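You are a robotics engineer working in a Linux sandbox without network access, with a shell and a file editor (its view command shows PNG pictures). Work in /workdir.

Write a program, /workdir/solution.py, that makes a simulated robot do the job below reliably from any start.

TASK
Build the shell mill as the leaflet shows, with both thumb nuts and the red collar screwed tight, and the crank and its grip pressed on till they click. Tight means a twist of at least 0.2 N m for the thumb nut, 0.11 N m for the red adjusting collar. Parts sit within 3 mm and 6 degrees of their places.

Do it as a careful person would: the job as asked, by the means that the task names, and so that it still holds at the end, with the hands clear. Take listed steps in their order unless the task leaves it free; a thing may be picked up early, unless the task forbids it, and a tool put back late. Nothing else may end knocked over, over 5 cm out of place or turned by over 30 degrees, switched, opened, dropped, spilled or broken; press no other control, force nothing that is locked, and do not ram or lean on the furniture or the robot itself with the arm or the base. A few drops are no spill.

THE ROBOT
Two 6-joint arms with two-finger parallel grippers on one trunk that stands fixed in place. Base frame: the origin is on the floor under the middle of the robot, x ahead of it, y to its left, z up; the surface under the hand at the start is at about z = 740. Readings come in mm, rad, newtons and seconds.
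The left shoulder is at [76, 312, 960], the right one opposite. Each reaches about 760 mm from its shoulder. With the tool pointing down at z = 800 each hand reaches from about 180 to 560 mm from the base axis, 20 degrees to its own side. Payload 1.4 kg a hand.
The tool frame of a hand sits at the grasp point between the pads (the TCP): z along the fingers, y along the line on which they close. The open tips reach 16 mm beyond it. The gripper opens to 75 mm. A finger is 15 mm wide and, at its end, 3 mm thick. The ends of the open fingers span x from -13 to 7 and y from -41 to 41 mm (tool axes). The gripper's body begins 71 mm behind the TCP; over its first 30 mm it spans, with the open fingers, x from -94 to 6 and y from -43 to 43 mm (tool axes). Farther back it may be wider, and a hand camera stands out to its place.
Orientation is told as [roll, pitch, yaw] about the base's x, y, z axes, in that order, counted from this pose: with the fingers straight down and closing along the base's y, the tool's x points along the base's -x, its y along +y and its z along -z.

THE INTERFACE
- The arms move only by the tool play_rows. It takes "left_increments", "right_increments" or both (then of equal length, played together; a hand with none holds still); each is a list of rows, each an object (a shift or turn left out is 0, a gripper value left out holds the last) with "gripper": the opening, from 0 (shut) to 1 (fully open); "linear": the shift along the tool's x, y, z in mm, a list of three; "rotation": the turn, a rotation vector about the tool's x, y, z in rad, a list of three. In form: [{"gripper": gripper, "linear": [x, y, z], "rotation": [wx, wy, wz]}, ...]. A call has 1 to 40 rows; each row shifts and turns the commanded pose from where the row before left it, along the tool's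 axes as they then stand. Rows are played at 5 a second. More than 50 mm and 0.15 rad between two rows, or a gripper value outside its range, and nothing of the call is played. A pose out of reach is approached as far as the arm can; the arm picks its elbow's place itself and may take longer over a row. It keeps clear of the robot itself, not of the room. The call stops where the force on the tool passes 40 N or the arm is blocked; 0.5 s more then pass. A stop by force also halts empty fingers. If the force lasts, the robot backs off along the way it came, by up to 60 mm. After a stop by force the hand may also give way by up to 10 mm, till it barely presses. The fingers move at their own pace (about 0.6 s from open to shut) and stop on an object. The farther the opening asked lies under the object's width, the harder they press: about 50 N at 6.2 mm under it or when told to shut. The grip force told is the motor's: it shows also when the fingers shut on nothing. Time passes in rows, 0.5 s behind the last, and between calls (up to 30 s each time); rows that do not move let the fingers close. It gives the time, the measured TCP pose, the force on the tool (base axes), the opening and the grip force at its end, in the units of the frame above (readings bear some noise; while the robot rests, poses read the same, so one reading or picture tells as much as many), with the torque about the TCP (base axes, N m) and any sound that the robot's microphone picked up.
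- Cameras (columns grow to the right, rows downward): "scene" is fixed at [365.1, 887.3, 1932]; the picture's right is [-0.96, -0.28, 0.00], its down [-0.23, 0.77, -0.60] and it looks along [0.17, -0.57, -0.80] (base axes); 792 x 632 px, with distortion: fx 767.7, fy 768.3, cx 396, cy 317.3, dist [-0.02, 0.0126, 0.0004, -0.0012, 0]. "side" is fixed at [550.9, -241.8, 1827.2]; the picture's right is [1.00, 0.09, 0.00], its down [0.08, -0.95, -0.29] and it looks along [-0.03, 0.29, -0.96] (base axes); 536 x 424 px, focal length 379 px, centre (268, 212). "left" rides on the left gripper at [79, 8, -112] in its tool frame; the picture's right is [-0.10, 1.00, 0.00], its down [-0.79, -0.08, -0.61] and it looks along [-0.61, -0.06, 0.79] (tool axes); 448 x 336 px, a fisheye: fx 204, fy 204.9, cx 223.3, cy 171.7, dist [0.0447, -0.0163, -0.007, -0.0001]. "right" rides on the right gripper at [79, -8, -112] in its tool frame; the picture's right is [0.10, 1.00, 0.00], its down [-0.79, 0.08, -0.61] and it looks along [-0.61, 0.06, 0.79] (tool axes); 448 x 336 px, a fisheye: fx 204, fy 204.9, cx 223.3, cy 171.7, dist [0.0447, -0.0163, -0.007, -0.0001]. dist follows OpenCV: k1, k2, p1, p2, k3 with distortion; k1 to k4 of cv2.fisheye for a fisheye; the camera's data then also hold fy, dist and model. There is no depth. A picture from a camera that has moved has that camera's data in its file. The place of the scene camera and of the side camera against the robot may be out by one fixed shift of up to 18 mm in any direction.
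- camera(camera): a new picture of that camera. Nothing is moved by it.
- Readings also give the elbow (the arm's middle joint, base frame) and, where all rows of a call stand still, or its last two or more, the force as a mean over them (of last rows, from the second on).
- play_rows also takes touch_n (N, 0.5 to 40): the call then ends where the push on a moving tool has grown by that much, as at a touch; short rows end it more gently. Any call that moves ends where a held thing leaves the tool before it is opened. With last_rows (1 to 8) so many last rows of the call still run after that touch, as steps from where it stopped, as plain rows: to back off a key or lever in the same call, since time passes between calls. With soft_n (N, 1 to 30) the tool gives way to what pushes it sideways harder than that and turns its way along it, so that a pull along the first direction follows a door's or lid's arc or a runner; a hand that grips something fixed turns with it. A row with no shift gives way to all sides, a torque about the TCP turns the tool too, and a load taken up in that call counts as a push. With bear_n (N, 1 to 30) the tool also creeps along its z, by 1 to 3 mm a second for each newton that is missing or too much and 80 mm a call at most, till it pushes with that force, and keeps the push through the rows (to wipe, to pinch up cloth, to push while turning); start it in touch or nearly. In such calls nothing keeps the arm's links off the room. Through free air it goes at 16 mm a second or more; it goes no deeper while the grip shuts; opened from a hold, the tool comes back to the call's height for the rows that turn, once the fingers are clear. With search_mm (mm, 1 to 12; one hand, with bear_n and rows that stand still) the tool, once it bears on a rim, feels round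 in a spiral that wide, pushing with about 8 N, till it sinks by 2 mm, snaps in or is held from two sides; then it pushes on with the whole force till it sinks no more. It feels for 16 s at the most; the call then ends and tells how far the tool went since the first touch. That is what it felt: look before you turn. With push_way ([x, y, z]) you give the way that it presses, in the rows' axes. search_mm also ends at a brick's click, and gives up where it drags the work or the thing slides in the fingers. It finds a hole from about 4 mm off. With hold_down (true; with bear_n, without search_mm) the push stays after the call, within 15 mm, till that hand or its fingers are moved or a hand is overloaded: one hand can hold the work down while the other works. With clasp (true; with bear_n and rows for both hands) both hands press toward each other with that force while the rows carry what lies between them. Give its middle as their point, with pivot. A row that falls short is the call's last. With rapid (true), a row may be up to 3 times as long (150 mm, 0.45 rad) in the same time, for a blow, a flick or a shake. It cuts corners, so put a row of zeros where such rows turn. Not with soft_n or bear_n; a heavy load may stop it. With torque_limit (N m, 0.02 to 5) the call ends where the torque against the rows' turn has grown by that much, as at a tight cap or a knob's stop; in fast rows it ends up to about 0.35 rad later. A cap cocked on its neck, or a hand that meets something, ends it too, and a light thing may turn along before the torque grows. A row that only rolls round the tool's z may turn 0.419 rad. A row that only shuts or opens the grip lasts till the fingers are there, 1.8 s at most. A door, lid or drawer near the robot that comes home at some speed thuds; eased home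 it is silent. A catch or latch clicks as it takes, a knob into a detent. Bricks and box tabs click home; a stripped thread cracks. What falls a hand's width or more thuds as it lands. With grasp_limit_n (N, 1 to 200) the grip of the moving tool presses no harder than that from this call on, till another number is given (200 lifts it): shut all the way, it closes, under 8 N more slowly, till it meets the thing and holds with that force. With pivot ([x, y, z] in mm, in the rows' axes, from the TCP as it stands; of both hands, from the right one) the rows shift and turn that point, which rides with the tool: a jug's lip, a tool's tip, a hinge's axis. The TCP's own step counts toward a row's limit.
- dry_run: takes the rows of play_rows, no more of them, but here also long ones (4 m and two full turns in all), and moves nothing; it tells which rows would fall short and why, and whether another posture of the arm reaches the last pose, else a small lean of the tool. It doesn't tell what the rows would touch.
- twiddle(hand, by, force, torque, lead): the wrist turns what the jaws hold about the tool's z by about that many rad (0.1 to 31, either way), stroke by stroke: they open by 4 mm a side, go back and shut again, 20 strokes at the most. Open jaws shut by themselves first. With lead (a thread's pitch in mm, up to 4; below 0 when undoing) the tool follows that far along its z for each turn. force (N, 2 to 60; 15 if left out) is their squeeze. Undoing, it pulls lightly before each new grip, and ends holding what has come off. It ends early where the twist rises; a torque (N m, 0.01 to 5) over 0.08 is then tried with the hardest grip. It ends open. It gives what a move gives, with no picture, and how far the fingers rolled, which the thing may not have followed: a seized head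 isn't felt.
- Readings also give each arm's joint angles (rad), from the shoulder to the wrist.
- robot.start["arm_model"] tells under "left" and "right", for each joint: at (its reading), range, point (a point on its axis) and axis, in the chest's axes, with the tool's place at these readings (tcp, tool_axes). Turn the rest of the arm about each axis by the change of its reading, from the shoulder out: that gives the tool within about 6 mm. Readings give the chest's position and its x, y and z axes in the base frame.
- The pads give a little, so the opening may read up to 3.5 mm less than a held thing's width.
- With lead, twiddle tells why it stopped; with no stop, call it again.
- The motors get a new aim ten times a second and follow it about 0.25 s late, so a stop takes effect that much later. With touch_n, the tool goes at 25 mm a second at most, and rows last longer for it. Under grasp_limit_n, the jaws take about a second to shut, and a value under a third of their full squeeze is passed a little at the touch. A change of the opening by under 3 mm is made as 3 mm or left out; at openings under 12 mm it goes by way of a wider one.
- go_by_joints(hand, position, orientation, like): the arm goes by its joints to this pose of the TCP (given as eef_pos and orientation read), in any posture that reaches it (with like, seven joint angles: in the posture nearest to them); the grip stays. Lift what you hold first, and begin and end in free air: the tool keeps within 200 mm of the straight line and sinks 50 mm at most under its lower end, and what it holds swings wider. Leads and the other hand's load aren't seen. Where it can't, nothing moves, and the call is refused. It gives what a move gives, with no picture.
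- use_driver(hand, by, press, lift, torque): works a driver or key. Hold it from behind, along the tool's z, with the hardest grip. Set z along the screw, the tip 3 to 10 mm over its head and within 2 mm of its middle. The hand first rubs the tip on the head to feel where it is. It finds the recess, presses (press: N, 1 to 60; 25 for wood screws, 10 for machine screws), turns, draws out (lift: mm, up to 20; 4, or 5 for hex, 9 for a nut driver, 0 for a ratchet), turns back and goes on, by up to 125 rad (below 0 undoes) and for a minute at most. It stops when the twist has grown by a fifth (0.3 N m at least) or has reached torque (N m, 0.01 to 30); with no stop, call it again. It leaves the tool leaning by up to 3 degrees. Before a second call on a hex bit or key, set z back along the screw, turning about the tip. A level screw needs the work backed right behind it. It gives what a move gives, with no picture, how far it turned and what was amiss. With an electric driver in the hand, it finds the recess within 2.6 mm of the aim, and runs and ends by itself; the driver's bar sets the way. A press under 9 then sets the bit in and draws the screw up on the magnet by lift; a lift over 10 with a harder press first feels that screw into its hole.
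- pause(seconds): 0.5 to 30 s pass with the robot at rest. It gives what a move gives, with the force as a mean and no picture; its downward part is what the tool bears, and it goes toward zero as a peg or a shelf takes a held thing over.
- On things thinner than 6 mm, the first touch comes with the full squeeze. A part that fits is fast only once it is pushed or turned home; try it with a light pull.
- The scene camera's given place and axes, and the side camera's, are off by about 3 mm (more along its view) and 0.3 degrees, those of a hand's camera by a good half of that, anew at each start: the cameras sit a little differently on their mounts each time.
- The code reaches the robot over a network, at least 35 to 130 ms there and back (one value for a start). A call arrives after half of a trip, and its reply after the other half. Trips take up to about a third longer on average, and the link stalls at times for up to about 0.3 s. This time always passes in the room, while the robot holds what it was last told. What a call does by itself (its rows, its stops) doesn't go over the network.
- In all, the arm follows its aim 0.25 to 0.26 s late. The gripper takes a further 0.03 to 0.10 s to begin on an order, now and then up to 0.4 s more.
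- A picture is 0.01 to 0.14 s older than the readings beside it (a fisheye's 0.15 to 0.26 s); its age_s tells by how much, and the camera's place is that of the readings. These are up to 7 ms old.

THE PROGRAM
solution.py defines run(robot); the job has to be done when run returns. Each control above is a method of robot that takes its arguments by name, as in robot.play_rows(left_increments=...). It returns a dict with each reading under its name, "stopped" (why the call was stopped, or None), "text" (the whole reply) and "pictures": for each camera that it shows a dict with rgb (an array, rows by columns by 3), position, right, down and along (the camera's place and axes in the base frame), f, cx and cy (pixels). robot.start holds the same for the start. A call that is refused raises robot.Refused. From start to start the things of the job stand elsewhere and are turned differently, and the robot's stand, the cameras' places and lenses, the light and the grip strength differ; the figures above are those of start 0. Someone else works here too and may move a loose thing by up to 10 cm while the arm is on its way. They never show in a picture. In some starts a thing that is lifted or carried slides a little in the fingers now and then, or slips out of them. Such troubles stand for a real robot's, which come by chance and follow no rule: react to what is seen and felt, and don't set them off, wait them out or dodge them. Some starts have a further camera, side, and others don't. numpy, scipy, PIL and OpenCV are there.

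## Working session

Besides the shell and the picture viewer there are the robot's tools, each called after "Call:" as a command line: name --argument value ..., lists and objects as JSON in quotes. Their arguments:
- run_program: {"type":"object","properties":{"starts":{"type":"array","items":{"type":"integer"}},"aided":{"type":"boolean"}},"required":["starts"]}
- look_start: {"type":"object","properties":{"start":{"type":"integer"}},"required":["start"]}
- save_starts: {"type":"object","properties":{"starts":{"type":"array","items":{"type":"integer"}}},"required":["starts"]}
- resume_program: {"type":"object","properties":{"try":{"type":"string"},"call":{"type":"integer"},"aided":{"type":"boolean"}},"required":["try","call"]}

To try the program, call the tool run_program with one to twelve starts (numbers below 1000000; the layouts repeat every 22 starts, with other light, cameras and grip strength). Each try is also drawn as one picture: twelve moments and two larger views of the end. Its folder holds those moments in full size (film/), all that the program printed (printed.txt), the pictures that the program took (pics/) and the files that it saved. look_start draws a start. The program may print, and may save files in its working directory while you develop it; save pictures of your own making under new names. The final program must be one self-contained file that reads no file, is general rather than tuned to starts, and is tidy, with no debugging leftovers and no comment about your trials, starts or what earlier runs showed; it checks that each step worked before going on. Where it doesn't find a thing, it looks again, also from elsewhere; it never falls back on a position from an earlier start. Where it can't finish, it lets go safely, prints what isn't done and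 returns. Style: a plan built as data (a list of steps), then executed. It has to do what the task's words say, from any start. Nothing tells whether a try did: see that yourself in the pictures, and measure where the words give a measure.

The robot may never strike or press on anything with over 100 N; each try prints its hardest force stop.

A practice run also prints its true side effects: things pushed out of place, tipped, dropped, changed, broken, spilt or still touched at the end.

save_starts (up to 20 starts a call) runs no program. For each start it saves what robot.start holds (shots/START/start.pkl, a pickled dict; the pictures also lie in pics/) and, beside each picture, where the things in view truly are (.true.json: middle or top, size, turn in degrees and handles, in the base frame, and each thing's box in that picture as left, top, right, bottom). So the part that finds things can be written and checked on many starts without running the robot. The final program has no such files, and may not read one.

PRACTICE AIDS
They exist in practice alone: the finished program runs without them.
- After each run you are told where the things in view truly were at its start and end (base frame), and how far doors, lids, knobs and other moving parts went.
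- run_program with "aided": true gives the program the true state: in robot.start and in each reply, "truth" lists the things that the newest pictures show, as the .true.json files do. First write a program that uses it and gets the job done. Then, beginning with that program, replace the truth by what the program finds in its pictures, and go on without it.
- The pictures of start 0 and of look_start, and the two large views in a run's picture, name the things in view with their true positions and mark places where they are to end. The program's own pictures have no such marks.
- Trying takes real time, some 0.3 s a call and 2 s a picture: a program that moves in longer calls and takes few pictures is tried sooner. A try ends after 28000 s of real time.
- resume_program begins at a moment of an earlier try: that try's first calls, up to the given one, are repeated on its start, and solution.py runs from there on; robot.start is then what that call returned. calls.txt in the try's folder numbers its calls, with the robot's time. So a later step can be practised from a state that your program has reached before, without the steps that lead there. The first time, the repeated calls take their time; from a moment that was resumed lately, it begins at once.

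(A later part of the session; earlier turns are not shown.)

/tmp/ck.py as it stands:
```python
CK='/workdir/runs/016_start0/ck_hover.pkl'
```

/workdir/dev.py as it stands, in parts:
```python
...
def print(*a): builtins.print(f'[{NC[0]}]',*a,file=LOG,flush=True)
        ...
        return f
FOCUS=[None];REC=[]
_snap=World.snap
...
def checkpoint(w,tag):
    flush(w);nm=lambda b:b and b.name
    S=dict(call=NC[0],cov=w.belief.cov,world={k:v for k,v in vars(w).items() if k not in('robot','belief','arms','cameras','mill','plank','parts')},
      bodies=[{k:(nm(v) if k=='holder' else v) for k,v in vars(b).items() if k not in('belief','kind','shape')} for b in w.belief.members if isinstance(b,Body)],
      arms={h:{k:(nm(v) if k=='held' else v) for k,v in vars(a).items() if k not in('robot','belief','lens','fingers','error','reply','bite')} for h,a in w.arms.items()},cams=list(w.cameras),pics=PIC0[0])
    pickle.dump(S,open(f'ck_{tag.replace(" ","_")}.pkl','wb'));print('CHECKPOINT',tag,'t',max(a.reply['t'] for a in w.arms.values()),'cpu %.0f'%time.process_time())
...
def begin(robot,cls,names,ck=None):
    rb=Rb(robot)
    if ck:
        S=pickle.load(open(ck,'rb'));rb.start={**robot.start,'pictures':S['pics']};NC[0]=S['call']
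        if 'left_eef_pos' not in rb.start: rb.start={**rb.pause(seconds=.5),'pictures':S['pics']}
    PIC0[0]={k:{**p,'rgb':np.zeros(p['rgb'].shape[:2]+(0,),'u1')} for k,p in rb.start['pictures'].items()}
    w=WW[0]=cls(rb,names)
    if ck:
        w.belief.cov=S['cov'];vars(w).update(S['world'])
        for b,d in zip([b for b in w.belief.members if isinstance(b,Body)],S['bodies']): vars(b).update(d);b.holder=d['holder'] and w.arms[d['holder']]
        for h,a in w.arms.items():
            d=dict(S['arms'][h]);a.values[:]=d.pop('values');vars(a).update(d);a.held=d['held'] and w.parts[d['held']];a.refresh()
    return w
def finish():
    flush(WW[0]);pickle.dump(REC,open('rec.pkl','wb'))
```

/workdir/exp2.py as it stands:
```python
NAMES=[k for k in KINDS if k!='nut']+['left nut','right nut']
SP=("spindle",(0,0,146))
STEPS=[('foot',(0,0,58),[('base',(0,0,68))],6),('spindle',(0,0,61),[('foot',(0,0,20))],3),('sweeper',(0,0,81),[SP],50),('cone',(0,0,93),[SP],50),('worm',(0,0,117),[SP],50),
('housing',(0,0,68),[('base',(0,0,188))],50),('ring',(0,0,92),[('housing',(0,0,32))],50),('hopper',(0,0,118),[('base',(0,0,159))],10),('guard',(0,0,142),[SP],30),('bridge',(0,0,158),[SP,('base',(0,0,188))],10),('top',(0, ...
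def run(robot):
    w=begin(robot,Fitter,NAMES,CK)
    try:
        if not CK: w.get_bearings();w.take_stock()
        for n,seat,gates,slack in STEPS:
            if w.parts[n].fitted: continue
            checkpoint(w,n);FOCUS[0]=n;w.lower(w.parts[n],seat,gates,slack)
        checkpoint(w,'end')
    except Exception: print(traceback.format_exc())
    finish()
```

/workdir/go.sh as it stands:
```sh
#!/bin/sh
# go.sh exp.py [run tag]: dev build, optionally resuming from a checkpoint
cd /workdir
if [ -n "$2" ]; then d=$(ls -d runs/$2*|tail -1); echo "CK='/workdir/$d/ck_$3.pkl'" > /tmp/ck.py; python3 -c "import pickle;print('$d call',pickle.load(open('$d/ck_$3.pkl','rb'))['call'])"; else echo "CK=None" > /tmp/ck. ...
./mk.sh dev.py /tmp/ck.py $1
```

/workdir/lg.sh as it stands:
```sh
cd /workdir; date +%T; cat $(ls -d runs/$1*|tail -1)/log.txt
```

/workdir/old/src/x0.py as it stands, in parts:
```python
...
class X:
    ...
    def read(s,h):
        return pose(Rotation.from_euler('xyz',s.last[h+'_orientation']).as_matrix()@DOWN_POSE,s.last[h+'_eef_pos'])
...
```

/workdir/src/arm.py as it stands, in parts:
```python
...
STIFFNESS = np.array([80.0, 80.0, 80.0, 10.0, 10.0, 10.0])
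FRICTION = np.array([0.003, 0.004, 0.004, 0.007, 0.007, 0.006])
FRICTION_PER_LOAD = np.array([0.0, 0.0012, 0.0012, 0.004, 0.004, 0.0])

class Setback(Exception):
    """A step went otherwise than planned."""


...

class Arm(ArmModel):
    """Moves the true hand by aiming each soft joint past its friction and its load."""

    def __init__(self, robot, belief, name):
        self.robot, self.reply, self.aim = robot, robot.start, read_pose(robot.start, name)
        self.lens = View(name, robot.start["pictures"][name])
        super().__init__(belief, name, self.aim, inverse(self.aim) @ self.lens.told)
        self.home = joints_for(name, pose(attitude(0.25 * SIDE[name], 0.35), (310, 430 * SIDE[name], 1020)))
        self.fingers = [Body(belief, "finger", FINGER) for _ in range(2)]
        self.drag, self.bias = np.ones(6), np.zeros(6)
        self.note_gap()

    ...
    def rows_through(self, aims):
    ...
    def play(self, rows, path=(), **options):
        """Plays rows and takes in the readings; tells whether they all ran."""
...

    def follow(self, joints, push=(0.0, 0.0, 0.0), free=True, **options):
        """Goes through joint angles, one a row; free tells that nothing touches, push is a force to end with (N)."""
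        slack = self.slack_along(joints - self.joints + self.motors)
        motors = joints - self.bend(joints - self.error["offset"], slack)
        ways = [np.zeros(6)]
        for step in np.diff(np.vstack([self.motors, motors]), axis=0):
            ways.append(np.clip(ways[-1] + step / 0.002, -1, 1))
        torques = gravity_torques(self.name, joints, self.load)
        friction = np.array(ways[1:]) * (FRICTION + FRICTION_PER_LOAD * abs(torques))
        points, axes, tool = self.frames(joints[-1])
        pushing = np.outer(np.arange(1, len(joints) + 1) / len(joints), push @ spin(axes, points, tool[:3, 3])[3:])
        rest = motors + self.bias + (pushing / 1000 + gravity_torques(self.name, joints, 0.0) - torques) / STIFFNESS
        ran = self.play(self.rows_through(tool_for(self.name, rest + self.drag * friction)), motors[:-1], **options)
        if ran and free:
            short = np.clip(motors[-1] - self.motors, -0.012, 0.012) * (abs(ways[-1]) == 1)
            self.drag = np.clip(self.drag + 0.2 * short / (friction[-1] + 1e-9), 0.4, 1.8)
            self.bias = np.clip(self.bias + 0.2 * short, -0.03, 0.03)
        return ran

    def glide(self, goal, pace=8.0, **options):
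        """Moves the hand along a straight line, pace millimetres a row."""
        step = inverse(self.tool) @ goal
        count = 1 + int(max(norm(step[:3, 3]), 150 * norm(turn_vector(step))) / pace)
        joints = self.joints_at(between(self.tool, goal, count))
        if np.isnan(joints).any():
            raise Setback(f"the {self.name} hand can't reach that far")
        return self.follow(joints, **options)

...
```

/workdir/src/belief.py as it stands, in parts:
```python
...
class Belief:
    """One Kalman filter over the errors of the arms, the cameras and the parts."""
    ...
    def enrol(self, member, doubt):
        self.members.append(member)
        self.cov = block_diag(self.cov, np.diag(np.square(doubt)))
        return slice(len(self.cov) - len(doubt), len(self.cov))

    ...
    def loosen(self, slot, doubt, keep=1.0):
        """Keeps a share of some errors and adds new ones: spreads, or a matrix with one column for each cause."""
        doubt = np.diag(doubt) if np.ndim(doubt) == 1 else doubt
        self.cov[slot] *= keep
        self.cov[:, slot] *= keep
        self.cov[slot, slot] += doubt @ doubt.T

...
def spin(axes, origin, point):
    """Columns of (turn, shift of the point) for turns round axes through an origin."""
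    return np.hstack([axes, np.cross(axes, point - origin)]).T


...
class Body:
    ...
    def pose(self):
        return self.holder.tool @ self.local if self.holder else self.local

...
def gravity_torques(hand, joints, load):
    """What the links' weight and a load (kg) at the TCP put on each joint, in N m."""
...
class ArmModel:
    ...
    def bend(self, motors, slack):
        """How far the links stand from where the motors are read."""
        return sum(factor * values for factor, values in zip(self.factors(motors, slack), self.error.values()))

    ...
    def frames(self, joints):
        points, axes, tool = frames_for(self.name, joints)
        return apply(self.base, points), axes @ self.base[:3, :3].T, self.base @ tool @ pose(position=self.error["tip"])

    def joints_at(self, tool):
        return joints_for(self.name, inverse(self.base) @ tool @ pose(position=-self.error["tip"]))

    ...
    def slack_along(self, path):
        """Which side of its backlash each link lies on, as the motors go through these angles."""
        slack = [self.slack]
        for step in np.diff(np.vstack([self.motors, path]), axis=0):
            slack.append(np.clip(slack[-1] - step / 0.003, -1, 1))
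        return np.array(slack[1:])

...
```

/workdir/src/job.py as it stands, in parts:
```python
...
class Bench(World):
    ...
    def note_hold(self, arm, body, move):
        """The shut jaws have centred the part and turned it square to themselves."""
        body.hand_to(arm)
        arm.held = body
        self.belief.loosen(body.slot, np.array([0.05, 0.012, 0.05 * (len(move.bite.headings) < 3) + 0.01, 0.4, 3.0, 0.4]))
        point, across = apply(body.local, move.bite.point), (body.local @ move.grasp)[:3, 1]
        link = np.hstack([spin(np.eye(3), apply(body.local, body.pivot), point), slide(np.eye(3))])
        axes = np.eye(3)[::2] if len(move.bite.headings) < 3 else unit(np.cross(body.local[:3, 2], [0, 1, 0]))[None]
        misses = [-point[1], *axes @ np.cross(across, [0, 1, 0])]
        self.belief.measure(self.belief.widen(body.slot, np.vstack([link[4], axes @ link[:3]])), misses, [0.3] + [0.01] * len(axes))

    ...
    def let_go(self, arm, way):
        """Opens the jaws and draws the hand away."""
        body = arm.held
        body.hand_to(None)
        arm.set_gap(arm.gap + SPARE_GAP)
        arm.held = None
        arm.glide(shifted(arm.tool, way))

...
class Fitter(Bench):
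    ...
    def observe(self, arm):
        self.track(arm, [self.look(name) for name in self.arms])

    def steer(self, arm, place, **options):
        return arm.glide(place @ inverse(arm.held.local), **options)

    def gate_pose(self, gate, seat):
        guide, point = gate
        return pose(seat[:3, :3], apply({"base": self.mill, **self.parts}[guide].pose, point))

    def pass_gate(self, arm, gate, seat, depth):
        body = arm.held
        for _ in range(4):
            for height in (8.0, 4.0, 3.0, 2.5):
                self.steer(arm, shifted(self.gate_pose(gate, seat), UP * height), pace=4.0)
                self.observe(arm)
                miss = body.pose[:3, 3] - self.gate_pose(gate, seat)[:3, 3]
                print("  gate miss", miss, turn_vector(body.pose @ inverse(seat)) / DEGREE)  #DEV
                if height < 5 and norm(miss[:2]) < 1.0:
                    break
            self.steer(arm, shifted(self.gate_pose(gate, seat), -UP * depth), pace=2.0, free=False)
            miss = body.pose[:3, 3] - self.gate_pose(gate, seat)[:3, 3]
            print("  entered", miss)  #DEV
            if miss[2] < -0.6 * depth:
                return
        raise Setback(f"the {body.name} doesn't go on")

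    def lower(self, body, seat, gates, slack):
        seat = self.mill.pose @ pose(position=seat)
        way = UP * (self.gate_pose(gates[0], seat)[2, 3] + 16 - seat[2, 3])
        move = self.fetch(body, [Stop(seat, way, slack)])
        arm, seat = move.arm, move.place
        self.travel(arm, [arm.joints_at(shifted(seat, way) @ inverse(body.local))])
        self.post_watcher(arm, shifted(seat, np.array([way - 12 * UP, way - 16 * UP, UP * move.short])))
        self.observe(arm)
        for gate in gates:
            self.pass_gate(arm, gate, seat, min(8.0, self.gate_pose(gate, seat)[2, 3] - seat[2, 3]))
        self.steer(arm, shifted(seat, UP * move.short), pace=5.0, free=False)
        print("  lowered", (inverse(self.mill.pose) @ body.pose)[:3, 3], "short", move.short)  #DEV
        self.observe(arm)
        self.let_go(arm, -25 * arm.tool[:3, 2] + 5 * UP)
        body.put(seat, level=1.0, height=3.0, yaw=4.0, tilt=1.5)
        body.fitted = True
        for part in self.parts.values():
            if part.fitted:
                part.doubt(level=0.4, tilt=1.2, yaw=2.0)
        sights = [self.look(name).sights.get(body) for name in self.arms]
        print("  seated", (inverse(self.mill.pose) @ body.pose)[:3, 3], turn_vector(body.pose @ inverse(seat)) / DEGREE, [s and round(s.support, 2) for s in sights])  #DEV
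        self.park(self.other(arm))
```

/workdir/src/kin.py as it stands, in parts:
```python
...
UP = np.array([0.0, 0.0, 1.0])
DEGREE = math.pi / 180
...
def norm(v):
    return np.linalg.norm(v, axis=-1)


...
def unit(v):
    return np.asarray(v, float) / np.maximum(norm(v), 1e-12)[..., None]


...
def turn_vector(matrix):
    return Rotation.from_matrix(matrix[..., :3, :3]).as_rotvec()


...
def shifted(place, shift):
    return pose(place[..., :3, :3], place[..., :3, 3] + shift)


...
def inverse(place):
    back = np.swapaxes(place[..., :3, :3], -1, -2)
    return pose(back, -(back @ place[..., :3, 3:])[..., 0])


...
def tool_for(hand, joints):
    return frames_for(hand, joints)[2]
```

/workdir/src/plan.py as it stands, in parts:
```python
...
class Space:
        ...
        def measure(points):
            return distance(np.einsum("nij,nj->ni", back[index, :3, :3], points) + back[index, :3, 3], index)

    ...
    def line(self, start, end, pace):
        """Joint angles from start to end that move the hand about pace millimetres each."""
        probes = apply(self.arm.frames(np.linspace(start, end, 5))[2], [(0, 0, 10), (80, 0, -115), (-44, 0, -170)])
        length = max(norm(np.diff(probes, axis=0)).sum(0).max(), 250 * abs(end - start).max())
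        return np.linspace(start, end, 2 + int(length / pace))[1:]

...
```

```bash
cd /workdir && python3 - <<'E'
p='/workdir/src/arm.py';s=open(p).read()
a=s.index('FRICTION = ');b=s.index('\n\nclass Setback')
s=s[:a]+'''# How far a joint stays behind its aim: expected values and spreads (rad, rad per N m, kg).
LAGS = {
    "friction": ([0.003, 0.005, 0.005, 0.008, 0.008, 0.006], [0.0015, 0.003, 0.003, 0.004, 0.004, 0.003]),
    "loaded friction": ([0, 0.0013, 0.0013, 0.005, 0.005, 0], [0, 0.0004, 0.0004, 0.002, 0.002, 0]),
    "droop": ([0] * 6, [0.001, 0.002, 0.002, 0.004, 0.003, 0.003]),
    "loaded droop": ([0] * 6, 0.04 / STIFFNESS),
    "load": ([0], [0]),
}
'''+s[b:]
s=s.replace('''class Arm(ArmModel):''','''class Lag:
    """Learns how far each soft joint stays behind its aim."""

    def __init__(self):
        self.values, doubt = (np.concatenate(column).astype(float) for column in zip(*LAGS.values()))
        self.belief = Belief()
        self.slot = self.belief.enrol(self, doubt)

    def nudge(self, change):
        self.values += change

    @staticmethod
    def terms(hand, joints, ways):
        """What the values are multiplied by, for each row and joint."""
        torques = gravity_torques(hand, joints, 0.0)
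        own = [factor[..., None] * np.eye(6) for factor in (ways, ways * abs(torques), np.ones_like(ways), torques)]
        return np.concatenate([*own, ((torques - gravity_torques(hand, joints, 1.0)) / STIFFNESS)[..., None]], -1)

    def learn(self, terms, short, doubt, distance):
        self.belief.loosen(slice(12, 18), np.array(LAGS["droop"][1]) * 0.3 * math.sqrt(min(distance, 1.0)))
        self.belief.measure(terms, np.clip(short, -0.02, 0.02), doubt)

    def take_load(self, mass):
        self.values[-1] = mass
        self.belief.loosen(slice(24, 25), np.array([0.3 * mass]), keep=0.0)


class Arm(ArmModel):''')
s=s.replace("        self.drag, self.bias = np.ones(6), np.zeros(6)\n","        self.lag = Lag()\n")
a=s.index('    def follow(');b=s.index('    def glide(')
s=s[:a]+'''    def follow(self, joints, push=None, twist=(0.0, 0.0, 0.0), free=True):
        """Goes through joint angles, one a row; free tells that nothing touches.

        push (N) and twist (N m) are what the hand is to exert at the end, or in each row."""
        before = joints[-2] if len(joints) > 1 else self.joints
        if abs(joints[-1] - before).max() > 0.025:
            joints = np.vstack([joints[:-1], before + np.outer([0.6, 0.9, 1.0], joints[-1] - before)])
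        slack = self.slack_along(joints - self.joints + self.motors)
        motors = joints - self.bend(joints - self.error["offset"], slack)
        runs = [np.zeros(6)]
        for step in np.diff(np.vstack([self.motors, motors]), axis=0):
            runs.append(np.where(runs[-1] * step < 0, np.clip(runs[-1], -0.002, 0.002), runs[-1]) + step)
        terms = Lag.terms(self.name, joints, np.clip(np.array(runs[1:]) / 0.002, -1, 1))
        points, axes, tool = self.frames(joints[-1])
        aims, levers, start = motors + terms @ self.lag.values, spin(axes, points, tool[:3, 3]), self.motors
        if push is not None:
            ramp = np.arange(1, len(joints) + 1)[:, None] / len(joints) if np.ndim(push) == 1 else 1.0
            aims += ramp * (twist @ levers[:3] + push @ levers[3:] / 1000) / STIFFNESS
        ran = self.play(self.rows_through(tool_for(self.name, aims)), motors[:-1])
        if ran and free and push is None:
            tremor = 0.0006 + 0.4 * norm(np.linalg.pinv(levers)[:, 3:])
            TRACE.append((self.name, self.held and self.held.name, terms[-1], aims[-1] - self.motors, motors[-1] - self.motors, runs[-1], tremor, levers, len(joints), motors[-1] - np.vstack([start, motors])[-2]))  #DEV
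            self.lag.learn(terms[-1], motors[-1] - self.motors, tremor + 0.02 * (abs(runs[-1]) < 2 * tremor), norm(start - self.motors))
        return ran

    def hold(self, body):
        self.held = body
        self.lag.take_load(self.load)

'''+s[b:]
open(p,'w').write(s)
p='/workdir/src/job.py';s=open(p).read()
s=s.replace("arm.held = body","arm.hold(body)").replace("arm.held = None","arm.hold(None)")
a=s.index('    def pass_gate(');b=s.index('    def lower(')
s=s[:a]+'''    def sink(self, arm, place, pace, forces=(3.0, 5.0)):
        """Lowers the held part to a pose; where it sticks, bears down on it and toward its line. Tells if it got there."""
        body = arm.held
        for force in (*forces, None):
            self.steer(arm, place, pace=pace, free=False)
            miss = body.pose[:3, 3] - place[:3, 3]
            print("  sink", miss, turn_vector(body.pose @ inverse(place)) / DEGREE)  #DEV
            if miss[2] < 3.0 or force is None:
                return miss[2] < 3.0
            joints = arm.joints_at(shifted(place, UP * (miss[2] - 2)) @ inverse(body.local))
            push = -force * (UP + 0.4 * miss * [1, 1, 0] / max(norm(miss[:2]), 1.5))
            arm.follow(np.tile(joints, (6, 1)), np.outer([0.4, 0.8, 1, 1, 0.6, 0.3], push))
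            print("  bore", body.pose[:3, 3] - place[:3, 3])  #DEV

    def pass_gate(self, arm, gate, seat, depth):
        body = arm.held
        for _ in range(4):
            if body.pose[2, 3] < self.gate_pose(gate, seat)[2, 3] + 9:
                self.steer(arm, shifted(self.gate_pose(gate, seat), UP * 15), free=False)
            self.steer(arm, shifted(self.gate_pose(gate, seat), UP * 5), pace=3.0)
            self.observe(arm)
            print("  gate miss", body.pose[:3, 3] - self.gate_pose(gate, seat)[:3, 3], turn_vector(body.pose @ inverse(seat)) / DEGREE)  #DEV
            if self.sink(arm, shifted(self.gate_pose(gate, seat), -UP * depth - 0.4 * unit(arm.tool[:3, 2] * [1, 1, 0])), 2.0):
                return
        raise Setback(f"the {body.name} doesn't go on")

'''+s[b:]
s=s.replace("        self.steer(arm, shifted(seat, UP * move.short), pace=5.0, free=False)\n","        self.sink(arm, shifted(seat, UP * move.short), 5.0)\n")
s=s.replace("+ 16 - seat[2, 3])","+ 20 - seat[2, 3])").replace("way - 12 * UP, way - 16 * UP","way - 12 * UP, way - 20 * UP")
open(p,'w').write(s)
p='/workdir/dev.py';s=open(p).read()
s=s.replace("FOCUS=[None];","FOCUS=[None];TRACE=[];").replace("pickle.dump(REC,open('rec.pkl','wb'))","pickle.dump(REC,open('rec.pkl','wb'));pickle.dump(TRACE,open('trace.pkl','wb'))")
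s=s.replace("(nm(v) if k=='held' else v)","(nm(v) if k=='held' else (v.values,v.belief.cov) if k=='lag' else v)").replace("a.values[:]=d.pop('values');","a.values[:]=d.pop('values');a.lag.values,a.lag.belief.cov=d.pop('lag');")
open(p,'w').write(s)
E
./go.sh exp2.py
```

```text
(no output)
```

Call:
run_program --starts '[0]' --aided true

```text
start 0: the program ran to its end; ended at 377 s after 239 calls; force stops 0; side effects: smill worm is still touched; picture: runs/018_start0/film.png
truly, at the start (base frame, mm): meal drawer middle [550.0, -130.0, 771.0], turned -90.0 degrees; brass foot bush middle [332.0, -1.0, 759.0], turned -8.0 degrees; mill spindle middle [580.0, 195.0, 822.0], turned -90.0 degrees; orange sweeper middle [342.0, -148.0, 755.0], turned 129.0 degrees; cone burr middle [452.0, 273.0, 761.0], turned 81.0 degrees; feed worm middle [347.0, -246.0, 761.0], turned 78.0 degrees; burr housing middle [590.0, 310.0, 765.0], turned -90.0 degrees; ring burr middle [415.0, -260.0, 762.0], turned -90.0 degrees; green hopper middle [549.0, -320.0, 769.0], turned -5.0 degrees; finger guard middle [465.0, 354.0, 756.0], turned 121.0 degrees; mill bridge middle [619.0, 468.0, 759.0], turned -82.0 degrees; white top bush middle [543.0, 197.0, 760.0], turned 46.0 degrees; burr brush middle [540.0, 420.0, 794.0], turned -90.0 degrees; thumb nut middle [386.0, 66.0, 756.0], turned 133.0 degrees; thumb nut middle [351.0, 212.0, 756.0], turned 139.0 degrees; red adjusting collar middle [363.0, 410.0, 760.0], turned -59.0 degrees
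truly, at the end (base frame, mm): meal drawer middle [550.0, -130.0, 771.0], turned -90.0 degrees; brass foot bush middle [555.0, 50.0, 817.0], turned 36.0 degrees; mill spindle middle [558.0, 50.0, 884.0], turned -97.0 degrees; orange sweeper middle [569.0, 35.0, 825.0], turned 78.0 degrees; cone burr middle [556.0, 50.0, 844.0], turned 78.0 degrees; feed worm middle [565.0, 48.0, 970.0], turned 121.0 degrees; burr housing middle [590.0, 310.0, 765.0], turned -90.0 degrees; ring burr middle [415.0, -260.0, 762.0], turned -90.0 degrees; green hopper middle [549.0, -320.0, 769.0], turned -5.0 degrees; finger guard middle [465.0, 354.0, 756.0], turned 121.0 degrees; mill bridge middle [619.0, 468.0, 759.0], turned -82.0 degrees; white top bush middle [543.0, 197.0, 760.0], turned 46.0 degrees; burr brush middle [540.0, 420.0, 794.0], turned -90.0 degrees; thumb nut middle [386.0, 66.0, 756.0], turned 133.0 degrees; thumb nut middle [351.0, 212.0, 756.0], turned 139.0 degrees; red adjusting collar middle [363.0, 410.0, 760.0], turned -59.0 degrees
```

```bash
/workdir/lg.sh | grep -v '^    ' | sed 's/  */ /g'
```

```text
01:37:31
[45] found drawer:0.51 foot:0.69(t2) sweeper:0.49 cone:0.65 worm:0.67 housing:0.75 ring:0.53 hopper:0.67 guard:0.71 bridge:0.62 top:0.65 collar:0.80 crank:0.64 grip:0.50 left nut:0.81 right nut:0.69
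[45] CHECKPOINT foot t 66.4 cpu 21
[47] confirm foot 0.69
[47] route foot cost 7.0 n 1 checked 2
[47] move left (0, 0, 16.3) from [-223. -51. 9.] h-41 p55 to [ 0. 0. 58.] h-0 p55 short 6.0 cpu 1.1
[53] grasp miss [ 0.44 0.1 -0.64]
[54] gap 20.3 22 49.9
[56] track [0.51] slid 1.1 0.6
[60] track [0.59 0.47] slid 0.1 0.6
[63] track [0.49 0.18] slid 0.2 0.3
[63] track [0.58 0.49] slid 1.9 0.5
[63] gate miss [ 4.4 -1.37 7.78] [ 0.12 0.22 -0.25]
[64] sink [ 4.57 -1.67 8.45] [-0.43 -1.45 0.16]
[65] bore [ 3.28 -1.52 8.76]
[66] sink [ 4.44 -2.33 8.65] [-0.83 -1.38 0.2 ]
[67] bore [ 3.26 -1.37 8.55]
[68] sink [ 4.69 -2.53 8.52] [-0.87 -1.46 0. ]
[72] track [0.66 0.32] slid 0.4 0.3
[72] gate miss [ 2.49 -2.06 9.92] [-0.3 -0.39 -0.17]
[73] sink [ 2.76 -0.82 8.22] [-0.33 -0.88 0.2 ]
[74] bore [ 2.13 -0.65 8.14]
[75] sink [ 0.16 -0.34 0.81] [-0.22 -0.29 -0.05]
[76] sink [-0.06 0.2 -2.98] [-0.19 -0.3 -0.05]
[76] lowered [-0.06 0.2 61.02] short 6.0
[78] track [0.46 0.08] slid 0.1 0.3
[78] track [0.55 0.12] slid 2.4 0.2
[82] seated [-0.25 0.06 57.53] [ 0.42 1.03 -0. ] [0.54, 0.53]
[83] CHECKPOINT spindle t 136.3 cpu 24
[86] confirm spindle 0.77
[86] route spindle cost 4.0 n 1 checked 2
[86] move left (0, 0, 82) from [ 27. 145. 73.] h-10 p50 to [ 0. 0. 61.] h-20 p50 short 0.0 cpu 0.7
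[92] grasp miss [-0.6 -0.23 -1.34]
[93] grasp miss [ 1.82 -0.05 1.03]
[94] grasp miss [-0.65 -0.42 -1.18]
[95] gap 7.0 8 50.5
[97] track [0.71] slid 0.2 0.3
[101] track [0.61 0.63] slid 0.4 0.1
[104] track [0.6 0.6] slid 0.1 0.3
[104] gate miss [-1.51 0.66 3.4 ] [0.04 0. 0.03]
[105] sink [ 0.8 -0.09 1.19] [-0.1 -0.38 0.14]
[106] sink [ 1.33 -0.9 1.3 ] [-0.32 -0.41 -0.18]
[106] lowered [ 1.33 -0.9 62.3 ] short 0.0
[108] track [0.56 0.62] slid 0.3 0.2
[112] seated [ 1.25 -1.1 58.8 ] [1.55 2.96 0.08] [0.65, 0.29]
[113] CHECKPOINT sweeper t 175.1 cpu 26
[116] confirm sweeper 0.78
[116] route sweeper cost 10.4 n 1 checked 2
[116] move right (0, 0, 8.5) from [-213. -199. 6.] h39 p55 to [ 0. 0. 81.] h-0 p55 short 6.0 cpu 0.5
[122] grasp miss [-2.54 -1.72 -1.65]
[123] grasp miss [ 0.56 -0.3 -0.94]
[124] gap 42.7 44 49.7
[126] track [0.4] slid 0.2 0.4
[131] track [0.36 0.71] slid 1.3 0.6
[134] track [0.42 0.61] slid 0.2 0.2
[134] gate miss [-1.4 -0.29 4.1 ] [-0.48 0.85 -0.21]
[135] sink [ 4.06 3.64 13.72] [ 1.24 -1.42 -0.16]
[136] bore [-1.19 -1.01 12.13]
[137] sink [ 0.09 -0.03 3.27] [ 0.23 -0.18 -0.17]
[138] bore [ -9.4 -4.42 -28.3 ]
[139] sink [2.22 2.87 4.02] [ 0.8 -0.56 0.03]
[143] track [0.46 0.62] slid 0.1 0.2
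[143] gate miss [-0.04 -1.24 3.01] [-0.42 0.33 0.04]
[144] sink [0.2 0.47 2.89] [ 0.34 -0.08 -0.06]
[145] sink [ 6.36 3.09 10.85] [ 1.12 -1.55 -0.55]
[146] bore [ 3.85 -0.78 10.37]
[147] sink [5.93 2.02 7.87] [ 1.01 -1.31 -0.55]
[148] bore [ 0.47 -5.08 3.14]
[149] sink [ 1.64 -4.17 1.06] [-0.35 0.09 -0.54]
[149] lowered [ 1.64 -4.17 88.06] short 6.0
[151] track [0.11 0.64] slid 0.3 0.3
[151] track [0.67] slid 4.2 0.3
[155] seated [ 0. 0. 81.] [0. 0. 0.] [0.16, 0.12]
[156] CHECKPOINT cone t 243.8 cpu 29
[159] confirm cone 0.59
[159] route cone cost 5.1 n 1 checked 2
[159] move left (0, 0, 8.3) from [-103. 223. 12.] h-4 p55 to [ 0. 0. 93.] h0 p55 short 0.0 cpu 0.8
[165] grasp miss [-1.42 0.2 -1.44]
[166] grasp miss [ 0.37 0.25 -0.94]
[167] gap 35.0 36 50.4
[169] track [0.68] slid 0.6 0.1
[174] track [0.76 0.4 ] slid 0.2 0.3
[177] track [0.74 0.51] slid 0.3 0.2
[177] gate miss [-0.52 0.47 4.25] [ 0.19 -0. 0.03]
[178] sink [-0.92 0.33 0.43] [ 0.09 -0.01 -0.06]
[179] sink [-0.18 0.48 -0.67] [ 0.22 0.07 -0.08]
[179] lowered [-0.18 0.48 92.33] short 0.0
[181] track [0.68 0.37] slid 0.1 0.0
[185] seated [ 0. 0. 93.] [0. 0. 0.] [0.1, 0.09]
[186] CHECKPOINT worm t 292.7 cpu 31
[189] confirm worm 0.49
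[189] route worm cost 4.3 n 1 checked 2
[189] move left (0, 0, 11) from [-209. -297. 13.] h-60 p50 to [ 0. 0. 117.] h-20 p50 short 0.0 cpu 0.7
[196] grasp miss [ 1.84 -3.44 3.64]
[197] grasp miss [-0.79 0.34 -0.14]
[198] gap 22.4 23 49.6
[200] track [0.38] slid 1.4 1.0
[204] track [0.39 0.37] slid 0.7 0.8
[207] track [0.38 0.34] slid 0.3 0.7
[207] gate miss [0.54 1.43 4.66] [ 0.28 0.1 -0.55]
[208] sink [ 8.47 -2.65 13.66] [-0.85 -2.5 -0.3 ]
[209] bore [-1.3 -0.33 13.23]
[210] sink [ 5.47 -3.42 13.15] [-0.86 -1.92 -0.01]
[211] bore [-0.69 0.31 12.4 ]
[212] sink [ 5.42 -2.96 13. ] [-0.79 -1.8 -0.16]
[216] track [0.4 0.39] slid 0.1 0.9
[216] gate miss [ 1.03 -0.67 5.88] [ 0.16 0.06 -1.05]
[217] sink [ 9.14 -3.77 13.78] [-1.14 -2.81 -0.32]
[218] bore [-0.9 0.36 13.23]
[219] sink [ 6.32 -3.65 13.17] [-1.03 -2.1 -0.13]
[220] bore [-0.28 0.22 12.68]
[221] sink [ 6.64 -3.55 13.15] [-1.07 -2.24 -0.05]
[225] track [0.38 0.32] slid 0.1 0.7
[225] gate miss [ 0.03 -0.75 4.35] [-0.06 -0.05 -0.8 ]
[226] sink [ 7.17 -2.95 13.38] [-0.9 -2.27 -0.33]
[227] bore [-0.67 -0.63 13.22]
[228] sink [ 6.76 -3.91 13.41] [-1.07 -2.36 -0.1 ]
[229] bore [-0.25 0.02 12.58]
[230] sink [ 6.72 -3.52 13.12] [-1.01 -2.18 -0.11]
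[234] track [0.39 0.27] slid 0.1 0.6
[234] gate miss [-0.23 0.03 4.31] [ 0.05 -0.08 -0.73]
[235] sink [ 6. -2.25 13.48] [-0.81 -2.1 -0.4 ]
[236] bore [ 0.09 -0.69 13.09]
[237] sink [ 8.04 -4.44 13.16] [-1.24 -2.65 -0.12]
[238] bore [-1.16 0.47 12.77]
[239] sink [ 7.47 -4.26 13.18] [-1.22 -2.45 -0.12]
[239] Traceback (most recent call last):
 File "solution.py", line 2024, in run
 File "solution.py", line 1937, in lower
 File "solution.py", line 1926, in pass_gate
<run_path>.Setback: the worm doesn't go on
```

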